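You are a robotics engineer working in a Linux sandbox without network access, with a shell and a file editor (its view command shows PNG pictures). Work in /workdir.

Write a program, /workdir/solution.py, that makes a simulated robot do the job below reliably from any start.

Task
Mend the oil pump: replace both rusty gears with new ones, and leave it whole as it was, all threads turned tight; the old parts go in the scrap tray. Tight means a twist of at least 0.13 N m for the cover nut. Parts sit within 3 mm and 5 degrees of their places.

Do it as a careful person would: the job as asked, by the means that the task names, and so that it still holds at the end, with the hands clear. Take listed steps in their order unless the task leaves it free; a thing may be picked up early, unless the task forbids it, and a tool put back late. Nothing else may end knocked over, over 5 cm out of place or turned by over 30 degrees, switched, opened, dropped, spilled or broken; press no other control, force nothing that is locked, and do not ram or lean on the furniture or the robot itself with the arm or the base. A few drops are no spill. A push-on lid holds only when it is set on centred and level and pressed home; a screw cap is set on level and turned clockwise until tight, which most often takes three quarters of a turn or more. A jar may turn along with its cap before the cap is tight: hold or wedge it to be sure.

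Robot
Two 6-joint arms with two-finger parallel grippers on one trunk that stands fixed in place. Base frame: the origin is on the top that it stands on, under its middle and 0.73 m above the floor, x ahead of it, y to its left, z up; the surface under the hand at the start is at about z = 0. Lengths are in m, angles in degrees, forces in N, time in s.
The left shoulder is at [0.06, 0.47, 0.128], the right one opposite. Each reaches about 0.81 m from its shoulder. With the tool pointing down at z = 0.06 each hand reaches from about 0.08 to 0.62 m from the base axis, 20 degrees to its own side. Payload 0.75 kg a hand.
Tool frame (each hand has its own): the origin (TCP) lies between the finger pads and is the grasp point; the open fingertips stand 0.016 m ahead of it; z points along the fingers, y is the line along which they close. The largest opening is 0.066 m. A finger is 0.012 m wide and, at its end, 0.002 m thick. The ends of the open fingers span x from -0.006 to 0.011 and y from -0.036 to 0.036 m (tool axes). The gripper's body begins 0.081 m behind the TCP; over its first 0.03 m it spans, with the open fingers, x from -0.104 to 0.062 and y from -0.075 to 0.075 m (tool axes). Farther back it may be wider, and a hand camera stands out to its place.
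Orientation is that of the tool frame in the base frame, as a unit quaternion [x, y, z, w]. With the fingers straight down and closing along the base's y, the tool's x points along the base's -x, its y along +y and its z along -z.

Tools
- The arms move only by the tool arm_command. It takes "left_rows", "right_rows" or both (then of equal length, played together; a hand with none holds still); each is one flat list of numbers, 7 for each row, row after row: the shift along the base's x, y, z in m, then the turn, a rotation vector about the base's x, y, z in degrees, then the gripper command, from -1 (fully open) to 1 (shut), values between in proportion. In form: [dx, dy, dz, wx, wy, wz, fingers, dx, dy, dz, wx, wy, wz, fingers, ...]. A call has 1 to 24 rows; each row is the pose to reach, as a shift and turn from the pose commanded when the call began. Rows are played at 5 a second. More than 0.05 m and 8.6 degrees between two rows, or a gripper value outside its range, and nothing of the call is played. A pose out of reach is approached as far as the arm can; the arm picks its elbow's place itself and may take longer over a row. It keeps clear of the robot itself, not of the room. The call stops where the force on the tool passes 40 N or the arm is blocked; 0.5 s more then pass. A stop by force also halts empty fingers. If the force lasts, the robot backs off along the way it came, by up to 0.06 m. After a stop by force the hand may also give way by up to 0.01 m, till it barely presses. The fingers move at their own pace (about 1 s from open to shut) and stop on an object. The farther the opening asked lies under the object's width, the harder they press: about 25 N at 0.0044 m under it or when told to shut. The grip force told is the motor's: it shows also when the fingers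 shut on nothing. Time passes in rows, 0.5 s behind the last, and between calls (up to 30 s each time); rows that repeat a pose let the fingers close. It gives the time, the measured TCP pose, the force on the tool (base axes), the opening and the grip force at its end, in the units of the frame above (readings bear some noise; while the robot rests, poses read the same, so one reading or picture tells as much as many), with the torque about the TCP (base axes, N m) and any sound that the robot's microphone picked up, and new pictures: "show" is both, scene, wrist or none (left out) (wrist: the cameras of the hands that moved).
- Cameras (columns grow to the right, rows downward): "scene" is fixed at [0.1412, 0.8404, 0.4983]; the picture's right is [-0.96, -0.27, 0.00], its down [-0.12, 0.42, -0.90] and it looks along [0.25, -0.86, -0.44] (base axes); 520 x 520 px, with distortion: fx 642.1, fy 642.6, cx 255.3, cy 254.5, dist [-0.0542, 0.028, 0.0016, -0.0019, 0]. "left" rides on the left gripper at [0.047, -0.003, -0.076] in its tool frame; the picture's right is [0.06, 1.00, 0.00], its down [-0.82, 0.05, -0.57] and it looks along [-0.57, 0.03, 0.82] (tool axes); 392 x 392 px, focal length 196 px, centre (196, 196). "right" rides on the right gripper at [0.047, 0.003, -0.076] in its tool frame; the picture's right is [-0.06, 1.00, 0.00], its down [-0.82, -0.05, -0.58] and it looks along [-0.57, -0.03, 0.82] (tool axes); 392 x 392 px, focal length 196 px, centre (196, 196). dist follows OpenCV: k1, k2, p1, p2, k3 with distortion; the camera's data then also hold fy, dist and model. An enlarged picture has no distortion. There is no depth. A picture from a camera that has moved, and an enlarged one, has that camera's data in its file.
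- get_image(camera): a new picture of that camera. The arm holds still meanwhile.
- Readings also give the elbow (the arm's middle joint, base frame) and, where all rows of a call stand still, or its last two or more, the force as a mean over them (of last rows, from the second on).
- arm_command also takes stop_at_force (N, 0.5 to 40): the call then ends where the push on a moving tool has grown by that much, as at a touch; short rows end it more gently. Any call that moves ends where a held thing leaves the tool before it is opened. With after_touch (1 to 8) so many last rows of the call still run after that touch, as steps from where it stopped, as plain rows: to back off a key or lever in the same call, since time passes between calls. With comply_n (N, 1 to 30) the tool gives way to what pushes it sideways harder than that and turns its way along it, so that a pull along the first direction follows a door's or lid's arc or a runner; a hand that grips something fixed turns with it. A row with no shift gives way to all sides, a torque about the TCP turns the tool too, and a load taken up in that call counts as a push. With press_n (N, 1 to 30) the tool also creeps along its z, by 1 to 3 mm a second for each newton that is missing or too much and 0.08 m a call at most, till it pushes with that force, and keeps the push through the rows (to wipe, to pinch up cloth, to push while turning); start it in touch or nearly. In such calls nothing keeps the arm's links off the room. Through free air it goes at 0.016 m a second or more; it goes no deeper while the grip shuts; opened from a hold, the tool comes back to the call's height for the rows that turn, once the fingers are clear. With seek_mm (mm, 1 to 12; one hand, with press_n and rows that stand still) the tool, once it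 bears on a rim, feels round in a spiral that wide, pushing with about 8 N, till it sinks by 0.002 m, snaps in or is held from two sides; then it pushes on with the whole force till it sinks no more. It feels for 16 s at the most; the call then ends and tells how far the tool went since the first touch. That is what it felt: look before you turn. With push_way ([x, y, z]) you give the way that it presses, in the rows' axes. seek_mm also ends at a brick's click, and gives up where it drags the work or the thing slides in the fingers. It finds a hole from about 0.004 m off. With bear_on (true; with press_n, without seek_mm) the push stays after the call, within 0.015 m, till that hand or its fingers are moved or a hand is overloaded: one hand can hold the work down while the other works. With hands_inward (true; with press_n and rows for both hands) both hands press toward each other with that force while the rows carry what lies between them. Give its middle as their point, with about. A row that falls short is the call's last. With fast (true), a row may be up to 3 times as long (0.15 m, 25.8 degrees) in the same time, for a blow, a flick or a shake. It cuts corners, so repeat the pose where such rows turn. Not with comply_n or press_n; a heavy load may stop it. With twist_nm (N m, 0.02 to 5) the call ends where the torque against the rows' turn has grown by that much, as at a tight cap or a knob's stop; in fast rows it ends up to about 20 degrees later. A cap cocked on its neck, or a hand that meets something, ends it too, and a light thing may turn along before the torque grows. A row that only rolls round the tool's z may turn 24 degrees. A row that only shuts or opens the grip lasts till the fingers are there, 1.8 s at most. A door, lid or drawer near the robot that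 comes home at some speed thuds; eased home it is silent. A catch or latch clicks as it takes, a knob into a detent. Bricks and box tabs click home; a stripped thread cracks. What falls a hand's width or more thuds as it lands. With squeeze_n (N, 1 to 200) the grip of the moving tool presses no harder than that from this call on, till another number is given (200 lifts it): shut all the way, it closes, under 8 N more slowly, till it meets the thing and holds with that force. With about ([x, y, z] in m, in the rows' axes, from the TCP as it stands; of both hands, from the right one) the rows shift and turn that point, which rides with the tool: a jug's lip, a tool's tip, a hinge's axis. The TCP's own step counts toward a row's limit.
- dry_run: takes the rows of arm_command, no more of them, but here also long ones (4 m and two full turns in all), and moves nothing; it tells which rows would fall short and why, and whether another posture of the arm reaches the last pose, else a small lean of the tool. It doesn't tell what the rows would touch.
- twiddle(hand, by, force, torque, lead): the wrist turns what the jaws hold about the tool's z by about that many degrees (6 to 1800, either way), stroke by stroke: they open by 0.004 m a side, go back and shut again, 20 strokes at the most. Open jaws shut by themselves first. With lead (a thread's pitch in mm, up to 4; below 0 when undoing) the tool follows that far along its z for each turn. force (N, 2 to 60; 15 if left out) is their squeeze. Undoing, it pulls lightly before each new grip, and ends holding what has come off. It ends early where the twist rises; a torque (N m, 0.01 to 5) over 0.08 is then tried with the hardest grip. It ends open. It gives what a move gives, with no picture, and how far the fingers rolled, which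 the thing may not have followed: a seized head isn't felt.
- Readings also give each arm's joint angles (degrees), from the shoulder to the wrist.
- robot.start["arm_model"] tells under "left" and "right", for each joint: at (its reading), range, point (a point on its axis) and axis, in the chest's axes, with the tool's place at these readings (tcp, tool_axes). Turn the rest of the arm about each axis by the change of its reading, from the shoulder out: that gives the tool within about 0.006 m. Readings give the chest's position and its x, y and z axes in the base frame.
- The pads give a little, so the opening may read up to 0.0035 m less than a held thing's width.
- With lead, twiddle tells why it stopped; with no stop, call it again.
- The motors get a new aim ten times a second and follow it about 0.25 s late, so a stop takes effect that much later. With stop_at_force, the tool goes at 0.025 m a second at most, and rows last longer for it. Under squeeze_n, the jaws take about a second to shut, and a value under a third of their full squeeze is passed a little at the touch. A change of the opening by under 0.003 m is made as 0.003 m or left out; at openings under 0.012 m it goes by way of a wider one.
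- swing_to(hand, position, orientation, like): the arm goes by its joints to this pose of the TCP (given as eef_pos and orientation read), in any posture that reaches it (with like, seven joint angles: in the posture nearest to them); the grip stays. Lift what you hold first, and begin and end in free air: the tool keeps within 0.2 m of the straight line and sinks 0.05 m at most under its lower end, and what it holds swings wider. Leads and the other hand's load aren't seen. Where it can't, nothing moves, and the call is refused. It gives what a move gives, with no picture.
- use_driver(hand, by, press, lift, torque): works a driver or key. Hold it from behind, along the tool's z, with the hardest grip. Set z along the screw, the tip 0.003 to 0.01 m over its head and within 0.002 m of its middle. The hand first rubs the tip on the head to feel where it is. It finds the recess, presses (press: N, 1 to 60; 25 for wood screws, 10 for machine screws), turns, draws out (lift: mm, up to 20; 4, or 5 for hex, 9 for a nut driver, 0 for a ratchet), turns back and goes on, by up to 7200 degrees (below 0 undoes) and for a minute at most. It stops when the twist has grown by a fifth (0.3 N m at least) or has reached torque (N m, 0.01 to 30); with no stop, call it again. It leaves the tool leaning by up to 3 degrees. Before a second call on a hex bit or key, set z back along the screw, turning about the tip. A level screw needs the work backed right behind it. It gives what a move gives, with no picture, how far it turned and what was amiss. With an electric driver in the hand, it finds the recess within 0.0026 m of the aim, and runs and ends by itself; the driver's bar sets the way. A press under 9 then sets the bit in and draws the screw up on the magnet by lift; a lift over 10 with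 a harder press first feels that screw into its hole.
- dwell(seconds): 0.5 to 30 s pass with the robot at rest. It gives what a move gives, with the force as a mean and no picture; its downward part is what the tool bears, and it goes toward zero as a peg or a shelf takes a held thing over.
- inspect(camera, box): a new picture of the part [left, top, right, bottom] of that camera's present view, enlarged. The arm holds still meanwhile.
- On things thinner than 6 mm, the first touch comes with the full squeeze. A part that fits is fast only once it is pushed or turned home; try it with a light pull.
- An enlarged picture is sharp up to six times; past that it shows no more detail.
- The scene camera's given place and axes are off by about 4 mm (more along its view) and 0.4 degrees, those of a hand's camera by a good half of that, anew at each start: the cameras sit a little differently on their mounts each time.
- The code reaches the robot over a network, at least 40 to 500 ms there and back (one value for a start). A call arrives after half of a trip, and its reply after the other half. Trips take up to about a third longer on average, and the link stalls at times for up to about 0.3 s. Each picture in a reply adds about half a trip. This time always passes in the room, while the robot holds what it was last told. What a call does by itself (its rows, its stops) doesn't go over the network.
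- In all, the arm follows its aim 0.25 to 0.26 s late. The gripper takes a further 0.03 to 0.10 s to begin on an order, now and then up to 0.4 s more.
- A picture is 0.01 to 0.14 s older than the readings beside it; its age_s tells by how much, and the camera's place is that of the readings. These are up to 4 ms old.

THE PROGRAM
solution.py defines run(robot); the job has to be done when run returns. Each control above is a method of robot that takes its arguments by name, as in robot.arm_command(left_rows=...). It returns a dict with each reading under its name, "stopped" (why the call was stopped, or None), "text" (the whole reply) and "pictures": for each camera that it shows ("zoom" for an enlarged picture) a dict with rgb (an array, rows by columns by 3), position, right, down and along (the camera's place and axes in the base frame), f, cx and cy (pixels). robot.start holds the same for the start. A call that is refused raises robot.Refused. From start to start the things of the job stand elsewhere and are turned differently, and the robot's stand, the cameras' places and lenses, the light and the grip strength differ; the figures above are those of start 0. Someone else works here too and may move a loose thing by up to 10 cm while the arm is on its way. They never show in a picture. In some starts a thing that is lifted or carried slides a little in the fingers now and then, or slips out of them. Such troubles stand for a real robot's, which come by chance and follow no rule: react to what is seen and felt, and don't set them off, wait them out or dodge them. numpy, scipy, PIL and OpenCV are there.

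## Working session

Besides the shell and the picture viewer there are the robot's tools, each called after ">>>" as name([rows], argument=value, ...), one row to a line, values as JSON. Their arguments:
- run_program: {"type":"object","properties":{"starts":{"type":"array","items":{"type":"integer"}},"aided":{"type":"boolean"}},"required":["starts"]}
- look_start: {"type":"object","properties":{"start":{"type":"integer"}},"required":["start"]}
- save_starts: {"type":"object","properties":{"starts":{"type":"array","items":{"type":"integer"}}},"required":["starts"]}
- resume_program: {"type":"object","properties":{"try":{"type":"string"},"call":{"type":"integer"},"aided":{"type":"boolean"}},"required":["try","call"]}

Start 0 reads:
time_s: 0.0
left_eef_pos: [0.3142, 0.161, 0.2736]
left_orientation: [0.003, 1.0, 0.006, -0.005]
left_contact_force: [0.3, -0.7, -0.4]
left_moment: [0.02, -0.03, 0.01]
left_grip_width: 0.066
left_grip_force: 0.1
left_joint angles: [50.5, 9.7, 0.0, 68.9, 0.1, 102.4, 50.2]
left_elbow: [0.1291, 0.3858, 0.414]
right_eef_pos: [0.3374, -0.1015, 0.2434]
right_orientation: [-0.002, 1.0, -0.006, -0.005]
right_contact_force: [0.5, -0.2, 0.1]
right_moment: [-0.04, 0.01, 0.0]
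right_grip_width: 0.066
right_grip_force: 0.0
right_joint angles: [53.0, 22.8, 0.0, 55.4, 0.1, 102.8, 52.8]
right_elbow: [0.1631, -0.3331, 0.382]
chest position: [-0.0002, 0.0, 0.1278]
chest axes: [[1.0, 0.0, 0.0], [0.0, 1.0, 0.0], [0.0, 0.0, 1.0]]
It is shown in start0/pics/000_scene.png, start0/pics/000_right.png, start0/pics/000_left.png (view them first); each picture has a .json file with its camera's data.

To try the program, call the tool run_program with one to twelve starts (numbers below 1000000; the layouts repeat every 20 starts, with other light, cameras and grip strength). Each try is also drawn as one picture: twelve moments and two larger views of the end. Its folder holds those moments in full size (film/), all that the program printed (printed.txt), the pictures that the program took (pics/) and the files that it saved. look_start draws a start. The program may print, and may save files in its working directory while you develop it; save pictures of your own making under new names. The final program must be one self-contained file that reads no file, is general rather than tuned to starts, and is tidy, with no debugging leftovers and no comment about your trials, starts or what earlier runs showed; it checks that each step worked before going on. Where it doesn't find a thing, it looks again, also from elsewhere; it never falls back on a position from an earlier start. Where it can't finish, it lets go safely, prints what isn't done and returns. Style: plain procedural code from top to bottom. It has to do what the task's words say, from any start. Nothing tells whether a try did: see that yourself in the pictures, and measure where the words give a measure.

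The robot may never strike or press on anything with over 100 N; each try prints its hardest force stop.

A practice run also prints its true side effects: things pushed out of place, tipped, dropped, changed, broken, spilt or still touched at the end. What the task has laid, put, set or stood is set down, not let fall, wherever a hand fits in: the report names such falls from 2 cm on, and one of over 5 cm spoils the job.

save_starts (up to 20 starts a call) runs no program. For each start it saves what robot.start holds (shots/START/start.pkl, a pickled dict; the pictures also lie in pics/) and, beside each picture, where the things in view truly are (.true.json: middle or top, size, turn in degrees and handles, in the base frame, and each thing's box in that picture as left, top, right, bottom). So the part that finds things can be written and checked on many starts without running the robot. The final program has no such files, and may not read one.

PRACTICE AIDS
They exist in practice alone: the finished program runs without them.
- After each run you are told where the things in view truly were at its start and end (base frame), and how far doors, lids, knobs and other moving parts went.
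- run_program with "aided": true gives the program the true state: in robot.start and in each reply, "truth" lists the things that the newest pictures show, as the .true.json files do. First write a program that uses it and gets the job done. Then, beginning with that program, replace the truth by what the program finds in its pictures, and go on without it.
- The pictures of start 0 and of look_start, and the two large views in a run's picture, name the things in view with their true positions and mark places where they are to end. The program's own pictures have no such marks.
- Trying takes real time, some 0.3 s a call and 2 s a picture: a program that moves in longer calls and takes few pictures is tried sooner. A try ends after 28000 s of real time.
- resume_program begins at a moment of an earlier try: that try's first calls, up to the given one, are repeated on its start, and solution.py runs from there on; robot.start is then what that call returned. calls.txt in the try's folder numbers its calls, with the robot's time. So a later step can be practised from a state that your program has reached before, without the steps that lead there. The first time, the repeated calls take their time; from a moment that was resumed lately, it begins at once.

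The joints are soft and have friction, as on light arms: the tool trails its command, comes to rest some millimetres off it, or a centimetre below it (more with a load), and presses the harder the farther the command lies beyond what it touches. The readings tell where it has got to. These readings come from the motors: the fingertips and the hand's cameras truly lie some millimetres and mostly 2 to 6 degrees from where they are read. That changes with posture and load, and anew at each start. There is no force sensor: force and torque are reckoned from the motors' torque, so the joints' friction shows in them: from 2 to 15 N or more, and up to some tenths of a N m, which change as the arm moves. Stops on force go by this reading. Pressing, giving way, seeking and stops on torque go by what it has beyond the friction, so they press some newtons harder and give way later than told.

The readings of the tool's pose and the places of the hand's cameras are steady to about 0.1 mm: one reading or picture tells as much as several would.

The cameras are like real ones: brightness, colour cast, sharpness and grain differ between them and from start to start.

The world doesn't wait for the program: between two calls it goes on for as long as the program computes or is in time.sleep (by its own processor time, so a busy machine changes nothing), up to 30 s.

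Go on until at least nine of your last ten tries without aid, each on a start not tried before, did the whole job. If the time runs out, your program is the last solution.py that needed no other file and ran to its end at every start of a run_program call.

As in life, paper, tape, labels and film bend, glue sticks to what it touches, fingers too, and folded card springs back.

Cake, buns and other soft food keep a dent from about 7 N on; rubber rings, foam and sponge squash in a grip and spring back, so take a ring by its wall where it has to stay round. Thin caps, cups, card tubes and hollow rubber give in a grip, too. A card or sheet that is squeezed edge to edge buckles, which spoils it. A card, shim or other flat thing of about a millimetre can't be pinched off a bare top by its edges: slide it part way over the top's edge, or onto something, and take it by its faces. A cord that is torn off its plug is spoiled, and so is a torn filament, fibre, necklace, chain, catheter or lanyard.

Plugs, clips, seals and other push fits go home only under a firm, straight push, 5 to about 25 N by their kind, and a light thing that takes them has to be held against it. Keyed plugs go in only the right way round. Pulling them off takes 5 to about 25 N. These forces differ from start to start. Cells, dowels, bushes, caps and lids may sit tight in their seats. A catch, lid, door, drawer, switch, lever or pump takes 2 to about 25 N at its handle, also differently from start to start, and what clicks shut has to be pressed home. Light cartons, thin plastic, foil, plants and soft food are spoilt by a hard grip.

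```bash
cd /workdir; ls -laR . | head -50; cat start0/pics/*.json; nproc; free -g; python3 -c "import cv2, scipy, numpy; print(cv2.__version__, scipy.__version__, numpy.__version__)"
```

```text
.:
total 16
drwxr-xr-x  4 agent agent 4096 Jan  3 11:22 .
drwxr-xr-x 22 root  root  4096 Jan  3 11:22 ..
drwxr-xr-x  2 agent agent 4096 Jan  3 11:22 pics
drwxr-xr-x  3 agent agent 4096 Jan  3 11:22 start0

./pics:
total 8
drwxr-xr-x 2 agent agent 4096 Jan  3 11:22 .
drwxr-xr-x 4 agent agent 4096 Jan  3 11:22 ..

./start0:
total 12
drwxr-xr-x 3 agent agent 4096 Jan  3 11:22 .
drwxr-xr-x 4 agent agent 4096 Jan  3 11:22 ..
drwxr-xr-x 2 agent agent 4096 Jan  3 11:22 pics

./start0/pics:
total 812
drwxr-xr-x 2 agent agent   4096 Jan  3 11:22 .
drwxr-xr-x 3 agent agent   4096 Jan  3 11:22 ..
-rw-r--r-- 1 agent agent    197 Jan  1  1970 000_left.json
-rw-r--r-- 1 agent agent 207749 Jan  1  1970 000_left.png
-rw-r--r-- 1 agent agent    199 Jan  1  1970 000_right.json
-rw-r--r-- 1 agent agent 200189 Jan  1  1970 000_right.png
-rw-r--r-- 1 agent agent    275 Jan  1  1970 000_scene.json
-rw-r--r-- 1 agent agent 401289 Jan  1  1970 000_scene.png
{"position": [0.269, 0.1575, 0.3495], "right": [-0.0552, 0.9984, 0.0127], "down": [0.8219, 0.0383, 0.5683], "along": [0.5669, 0.0418, -0.8227], "f": 195.5, "cx": 196.0, "cy": 196.0, "age_s": 0.014}{"position": [0.2912, -0.0983, 0.3186], "right": [0.0563, 0.9983, -0.0117], "down": [0.8212, -0.0396, 0.5693], "along": [0.5678, -0.0417, -0.822], "f": 195.5, "cx": 196.0, "cy": 196.0, "age_s": 0.03}{"position": [0.1412, 0.8404, 0.4983], "right": [-0.9615, -0.2749, 0.0], "down": [-0.1206, 0.4219, -0.8986], "along": [0.247, -0.864, -0.4388], "f": 642.1, "cx": 255.3, "cy": 254.5, "fy": 642.6, "dist": [-0.0542, 0.028, 0.0016, -0.0019, 0], "model": "radial", "age_s":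 0.099}2
               total        used        free      shared  buff/cache   available
Mem:               3           0           3           0           0           3
Swap:              0           0           0
4.12.0 1.16.1 2.3.5
```

View /workdir/start0/pics/000_scene.png

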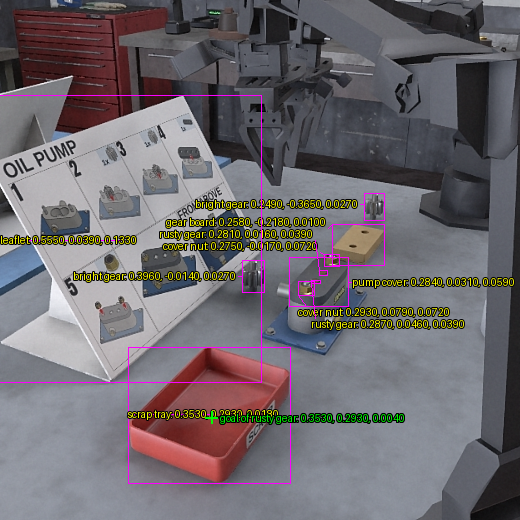

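View /workdir/start0/pics/000_right.png

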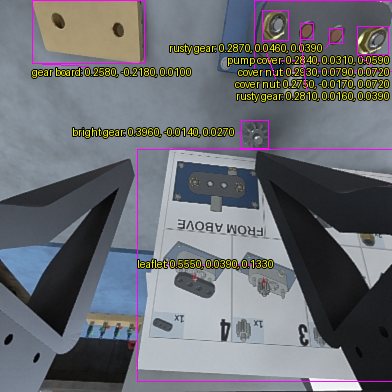

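View /workdir/start0/pics/000_left.png

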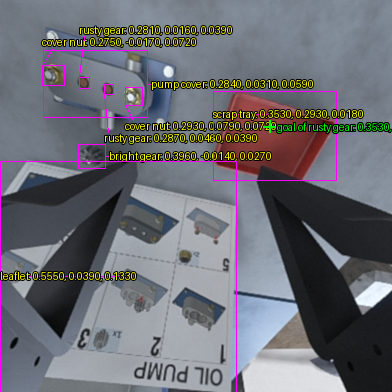

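>>> save_starts(starts=[0,1,2,3,4,5,6,7,8,9,10,11,12,13,14,15,16,17,18,19])

```text
shots/0: start.pkl, pics/000_scene.true.json, pics/000_right.true.json, pics/000_left.true.json
shots/1: start.pkl, pics/000_scene.true.json, pics/000_right.true.json, pics/000_left.true.json
shots/2: start.pkl, pics/000_scene.true.json, pics/000_right.true.json, pics/000_left.true.json
shots/3: start.pkl, pics/000_scene.true.json, pics/000_right.true.json, pics/000_left.true.json
shots/4: start.pkl, pics/000_scene.true.json, pics/000_right.true.json, pics/000_left.true.json
shots/5: start.pkl, pics/000_scene.true.json, pics/000_right.true.json, pics/000_left.true.json
shots/6: start.pkl, pics/000_scene.true.json, pics/000_right.true.json, pics/000_left.true.json
shots/7: start.pkl, pics/000_scene.true.json, pics/000_right.true.json, pics/000_left.true.json
shots/8: start.pkl, pics/000_scene.true.json, pics/000_right.true.json, pics/000_left.true.json
shots/9: start.pkl, pics/000_scene.true.json, pics/000_right.true.json, pics/000_left.true.json
shots/10: start.pkl, pics/000_scene.true.json, pics/000_right.true.json, pics/000_left.true.json
shots/11: start.pkl, pics/000_scene.true.json, pics/000_right.true.json, pics/000_left.true.json
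shots/12: start.pkl, pics/000_scene.true.json, pics/000_right.true.json, pics/000_left.true.json
shots/13: start.pkl, pics/000_scene.true.json, pics/000_right.true.json, pics/000_left.true.json
shots/14: start.pkl, pics/000_scene.true.json, pics/000_right.true.json, pics/000_left.true.json
shots/15: start.pkl, pics/000_scene.true.json, pics/000_right.true.json, pics/000_left.true.json
shots/16: start.pkl, pics/000_scene.true.json, pics/000_right.true.json, pics/000_left.true.json
shots/17: start.pkl, pics/000_scene.true.json, pics/000_right.true.json, pics/000_left.true.json
shots/18: start.pkl, pics/000_scene.true.json, pics/000_right.true.json, pics/000_left.true.json
shots/19: start.pkl, pics/000_scene.true.json, pics/000_right.true.json, pics/000_left.true.json
```

```bash
cd /workdir; ls shots/0 shots/0/pics; cat shots/0/pics/*.true.json; python3 -c "
import pickle,pprint
d=pickle.load(open('shots/0/start.pkl','rb'))
for k,v in d.items():
    if k=='pictures':
        for c,p in v.items(): print(c,{a:(b if a!='rgb' else b.shape) for a,b in p.items()})
    else: print(k, ':', v)
"
```

```text
shots/0:
pics
start.pkl

shots/0/pics:
000_left.json
000_left.png
000_left.true.json
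000_right.json
000_right.png
000_right.true.json
000_scene.json
000_scene.png
000_scene.true.json
{"time_s": 0.0, "things": [{"name": "bright gear", "centre": [0.249, -0.365, 0.027], "size": [0.036, 0.034, 0.054], "yaw": -69.0, "tilt": 0, "foot_top_z": [0.0, 0.054]}, {"name": "bright gear", "centre": [0.396, -0.014, 0.027], "size": [0.036, 0.034, 0.054], "yaw": -167.0, "tilt": 0, "foot_top_z": [0.0, 0.054], "box": [78, 144, 105, 168]}, {"name": "pump cover", "centre": [0.284, 0.031, 0.059], "size": [0.126, 0.054, 0.014], "yaw": -100.0, "tilt": 0, "foot_top_z": [0.052, 0.066], "box": [43, 50, 147, 117]}, {"name": "cover nut", "centre": [0.293, 0.079, 0.072], "size": [0.017, 0.02, 0.011], "yaw": -100.0, "tilt": 0, "foot_top_z": [0.066, 0.077], "box": [125, 87, 142, 105]}, {"name": "cover nut", "centre": [0.275, -0.017, 0.072], "size": [0.017, 0.02, 0.011], "yaw": -100.0, "tilt": 0, "foot_top_z": [0.066, 0.077], "box": [42, 65, 64, 85]}, {"name": "rusty gear", "centre": [0.287, 0.046, 0.039], "size": [0.036, 0.034, 0.054], "yaw": -100.0, "tilt": 0, "foot_top_z": [0.012, 0.066], "box": [104, 84, 113, 94]}, {"name": "rusty gear", "centre": [0.281, 0.016, 0.039], "size": [0.036, 0.034, 0.054], "yaw": -82.0, "tilt": 0, "foot_top_z": [0.012, 0.066], "box": [79, 77, 89, 88]}, {"name": "w scrap", "top": [0.353, 0.293, 0.004], "size": [0.164, 0.114], "yaw": -100.0}, {"name": "gear board", "centre": [0.258, -0.218, 0.01], "size": [0.116, 0.06, 0.02], "yaw": -100.0, "tilt": 0, "foot_top_z": [0.0, 0.02]}, {"name": "leaflet", "centre": [0.555, 0.039, 0.133], "size": [0.42, 0.193, 0.265], "yaw": -101.0, "tilt": 0, "foot_top_z": [0.0, 0.265], "box": [0, 161, 236, 392]}, {"name": "scrap tray", "centre": [0.353, 0.293, 0.018], "size": [0.17, 0.12, 0.035], "yaw": -100.0, "tilt": 0, "foot_top_z":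 [0.0, 0.035], "box": [213, 91, 336, 180]}]}{"time_s": 0.0, "things": [{"name": "bright gear", "centre": [0.249, -0.365, 0.027], "size": [0.036, 0.034, 0.054], "yaw": -69.0, "tilt": 0, "foot_top_z": [0.0, 0.054]}, {"name": "bright gear", "centre": [0.396, -0.014, 0.027], "size": [0.036, 0.034, 0.054], "yaw": -167.0, "tilt": 0, "foot_top_z": [0.0, 0.054], "box": [241, 120, 268, 148]}, {"name": "pump cover", "centre": [0.284, 0.031, 0.059], "size": [0.126, 0.054, 0.014], "yaw": -100.0, "tilt": 0, "foot_top_z": [0.052, 0.066], "box": [254, 0, 392, 71]}, {"name": "cover nut", "centre": [0.293, 0.079, 0.072], "size": [0.017, 0.02, 0.011], "yaw": -100.0, "tilt": 0, "foot_top_z": [0.066, 0.077], "box": [357, 26, 388, 54]}, {"name": "cover nut", "centre": [0.275, -0.017, 0.072], "size": [0.017, 0.02, 0.011], "yaw": -100.0, "tilt": 0, "foot_top_z": [0.066, 0.077], "box": [262, 10, 288, 40]}, {"name": "rusty gear", "centre": [0.287, 0.046, 0.039], "size": [0.036, 0.034, 0.054], "yaw": -100.0, "tilt": 0, "foot_top_z": [0.012, 0.066], "box": [329, 28, 342, 43]}, {"name": "rusty gear", "centre": [0.281, 0.016, 0.039], "size": [0.036, 0.034, 0.054], "yaw": -82.0, "tilt": 0, "foot_top_z": [0.012, 0.066], "box": [300, 23, 313, 39]}, {"name": "w scrap", "top": [0.353, 0.293, 0.004], "size": [0.164, 0.114], "yaw": -100.0}, {"name": "gear board", "centre": [0.258, -0.218, 0.01], "size": [0.116, 0.06, 0.02], "yaw": -100.0, "tilt": 0, "foot_top_z": [0.0, 0.02], "box": [32, 0, 144, 63]}, {"name": "leaflet", "centre": [0.555, 0.039, 0.133], "size": [0.42, 0.193, 0.265], "yaw": -101.0, "tilt": 0, "foot_top_z": [0.0, 0.265], "box": [137, 149, 392, 381]}, {"name": "scrap tray", "centre": [0.353, 0.293, 0.018], "size": [0.17, 0.12, 0.035], "yaw": -100.0, "tilt": 0, "foot_top_z": [0.0, 0.035]}]}{"time_s":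 0.0, "things": [{"name": "bright gear", "centre": [0.249, -0.365, 0.027], "size": [0.036, 0.034, 0.054], "yaw": -69.0, "tilt": 0, "foot_top_z": [0.0, 0.054], "box": [364, 193, 384, 220]}, {"name": "bright gear", "centre": [0.396, -0.014, 0.027], "size": [0.036, 0.034, 0.054], "yaw": -167.0, "tilt": 0, "foot_top_z": [0.0, 0.054], "box": [242, 260, 264, 292]}, {"name": "pump cover", "centre": [0.284, 0.031, 0.059], "size": [0.126, 0.054, 0.014], "yaw": -100.0, "tilt": 0, "foot_top_z": [0.052, 0.066], "box": [289, 257, 348, 306]}, {"name": "cover nut", "centre": [0.293, 0.079, 0.072], "size": [0.017, 0.02, 0.011], "yaw": -100.0, "tilt": 0, "foot_top_z": [0.066, 0.077], "box": [298, 281, 314, 295]}, {"name": "cover nut", "centre": [0.275, -0.017, 0.072], "size": [0.017, 0.02, 0.011], "yaw": -100.0, "tilt": 0, "foot_top_z": [0.066, 0.077], "box": [324, 254, 339, 266]}, {"name": "rusty gear", "centre": [0.287, 0.046, 0.039], "size": [0.036, 0.034, 0.054], "yaw": -100.0, "tilt": 0, "foot_top_z": [0.012, 0.066], "box": [311, 280, 320, 283]}, {"name": "rusty gear", "centre": [0.281, 0.016, 0.039], "size": [0.036, 0.034, 0.054], "yaw": -82.0, "tilt": 0, "foot_top_z": [0.012, 0.066], "box": [319, 270, 327, 275]}, {"name": "w scrap", "top": [0.353, 0.293, 0.004], "size": [0.164, 0.114], "yaw": -100.0}, {"name": "gear board", "centre": [0.258, -0.218, 0.01], "size": [0.116, 0.06, 0.02], "yaw": -100.0, "tilt": 0, "foot_top_z": [0.0, 0.02], "box": [332, 224, 384, 265]}, {"name": "leaflet", "centre": [0.555, 0.039, 0.133], "size": [0.42, 0.193, 0.265], "yaw": -101.0, "tilt": 0, "foot_top_z": [0.0, 0.265], "box": [-12, 95, 261, 382]}, {"name": "scrap tray", "centre": [0.353, 0.293, 0.018], "size": [0.17, 0.12, 0.035], "yaw": -100.0, "tilt": 0, "foot_top_z": [0.0, 0.035], "box": [128, 347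, 290, 483]}]}stopped : None
text : time_s: 0.0
left_eef_pos: [0.3142, 0.161, 0.2736]
left_orientation: [0.003, 1.0, 0.006, -0.005]
left_contact_force: [0.3, -0.7, -0.4]
left_moment: [0.02, -0.03, 0.01]
left_grip_width: 0.066
left_grip_force: 0.1
left_joint angles: [50.5, 9.7, 0.0, 68.9, 0.1, 102.4, 50.2]
left_elbow: [0.1291, 0.3858, 0.414]
right_eef_pos: [0.3374, -0.1015, 0.2434]
right_orientation: [-0.002, 1.0, -0.006, -0.005]
right_contact_force: [0.5, -0.2, 0.1]
right_moment: [-0.04, 0.01, 0.0]
right_grip_width: 0.066
right_grip_force: 0.0
right_joint angles: [53.0, 22.8, 0.0, 55.4, 0.1, 102.8, 52.8]
right_elbow: [0.1631, -0.3331, 0.382]
chest position: [-0.0002, 0.0, 0.1278]
chest axes: [[1.0, 0.0, 0.0], [0.0, 1.0, 0.0], [0.0, 0.0, 1.0]]
time_s : 0.0
left_eef_pos : [0.3142, 0.161, 0.2736]
left_orientation : [0.003, 1.0, 0.006, -0.005]
left_contact_force : [0.3, -0.7, -0.4]
left_moment : [0.02, -0.03, 0.01]
left_grip_width : 0.066
left_grip_force : 0.1
left_joint angles : [50.5, 9.7, 0.0, 68.9, 0.1, 102.4, 50.2]
left_elbow : [0.1291, 0.3858, 0.414]
right_eef_pos : [0.3374, -0.1015, 0.2434]
right_orientation : [-0.002, 1.0, -0.006, -0.005]
right_contact_force : [0.5, -0.2, 0.1]
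right_moment : [-0.04, 0.01, 0.0]
right_grip_width : 0.066
right_grip_force : 0.0
right_joint angles : [53.0, 22.8, 0.0, 55.4, 0.1, 102.8, 52.8]
right_elbow : [0.1631, -0.3331, 0.382]
chest position : [-0.0002, 0.0, 0.1278]
chest axes : [[1.0, 0.0, 0.0], [0.0, 1.0, 0.0], [0.0, 0.0, 1.0]]
scene {'position': array([0.1412, 0.8404, 0.4983]), 'right': array([-0.9615, -0.2749,  0.    ]), 'down': array([-0.1206,  0.4219, -0.8986]), 'along': array([ 0.247 , -0.864 , -0.4388]), 'f': 642.1, 'cx': 255.3, 'cy': 254.5, 'fy': 642.6, 'dist': array([-0.0542,  0.028 ,  0.0016, -0.0019,  0.    ]), 'model': 'radial', 'age_s': 0.099, 'rgb': (520, 520, 3)}
right {'position': array([ 0.2912, -0.0983,  0.3186]), 'right': array([ 0.0563,  0.9983, -0.0117]), 'down': array([ 0.8212, -0.0396,  0.5693]), 'along': array([ 0.5678, -0.0417, -0.822 ]), 'f': 195.5, 'cx': 196.0, 'cy': 196.0, 'age_s': 0.03, 'rgb': (392, 392, 3)}
left {'position': array([0.269 , 0.1575, 0.3495]), 'right': array([-0.0552,  0.9984,  0.0127]), 'down': array([0.8219, 0.0383, 0.5683]), 'along': array([ 0.5669,  0.0418, -0.8227]), 'f': 195.5, 'cx': 196.0, 'cy': 196.0, 'age_s': 0.014, 'rgb': (392, 392, 3)}
arm_model : {'left': {'at': [50.53, 9.69, 0.01, 68.86, 0.09, 102.37, 50.22], 'range': [[-175.0, 175.0], [-104.0, 70.0], [0.0, 0.0], [2.0, 178.0], [-175.0, 175.0], [-105.0, 126.0], [-175.0, 175.0]], 'point': [[0.06, 0.47, -0.048], [0.06, 0.47, 0.0], [0.06, 0.47, 0.0], [0.1294, 0.3857, 0.2857], [0.254, 0.2344, 0.3254], [0.3163, 0.1587, 0.3453], [0.3151, 0.1599, 0.2406]], 'axis': [[0.0, 0.0, -1.0], [0.772, 0.6356, 0.0], [0.0, 0.0, 0.0], [0.772, 0.6356, 0.0], [-0.623, 0.7566, -0.1985], [0.7722, 0.6354, -0.0015], [0.0113, -0.0114, 0.9999]], 'slides': [False, False, False, False, False, False, False], 'tcp': [0.3141, 0.161, 0.1456],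 'tool_axes': [[-0.9999, 0.0049, 0.0106], [0.005, 0.9999, 0.0114], [-0.0105, 0.0114, -0.9999]]}, 'right': {'at': [53.0, 22.78, 0.0, 55.38, 0.07, 102.78, 52.8], 'range': [[-175.0, 175.0], [-104.0, 70.0], [0.0, 0.0], [2.0, 178.0], [-175.0, 175.0], [-105.0, 126.0], [-175.0, 175.0]], 'point': [[0.06, -0.47, -0.048], [0.06, -0.47, 0.0], [0.06, -0.47, 0.0], [0.163, -0.3334, 0.2536], [0.2808, -0.1771, 0.2946], [0.3397, -0.0989, 0.3152], [0.3385, -0.1002, 0.2104]], 'axis': [[0.0, 0.0, 1.0], [-0.7986, 0.6019, 0.0], [0.0, 0.0, 0.0], [-0.7986, 0.6019, 0.0], [0.589, 0.7816, 0.2053], [-0.7987, 0.6017, 0.0012], [-0.0107, -0.0123, -0.9999]], 'slides': [False, False, False, False, False, False, False], 'tcp': [0.3376, -0.1014, 0.1154], 'tool_axes': [[-0.9999, -0.0029, 0.0099], [-0.003, 0.9999, -0.0123], [-0.0099, -0.0123, -0.9999]]}}
```

```bash
cd /workdir; mkdir -p tmp; python3 -c "
import pickle,numpy as np,cv2
ims=[];
for s in range(20):
    d=pickle.load(open(f'shots/{s}/start.pkl','rb'))
    im=d['pictures']['scene']['rgb'].copy()
    cv2.putText(im,str(s),(5,25),0,1,(255,255,0),2)
    ims.append(im)
for j in range(2):
    sub=ims[j*10:j*10+10]+[np.zeros_like(ims[0])]*2
    g=np.vstack([np.hstack(sub[i*4:i*4+4]) for i in range(3)])
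    cv2.imwrite(f'tmp/scenes{j}.png',g[...,::-1])
"
```

```text
(no output)
```

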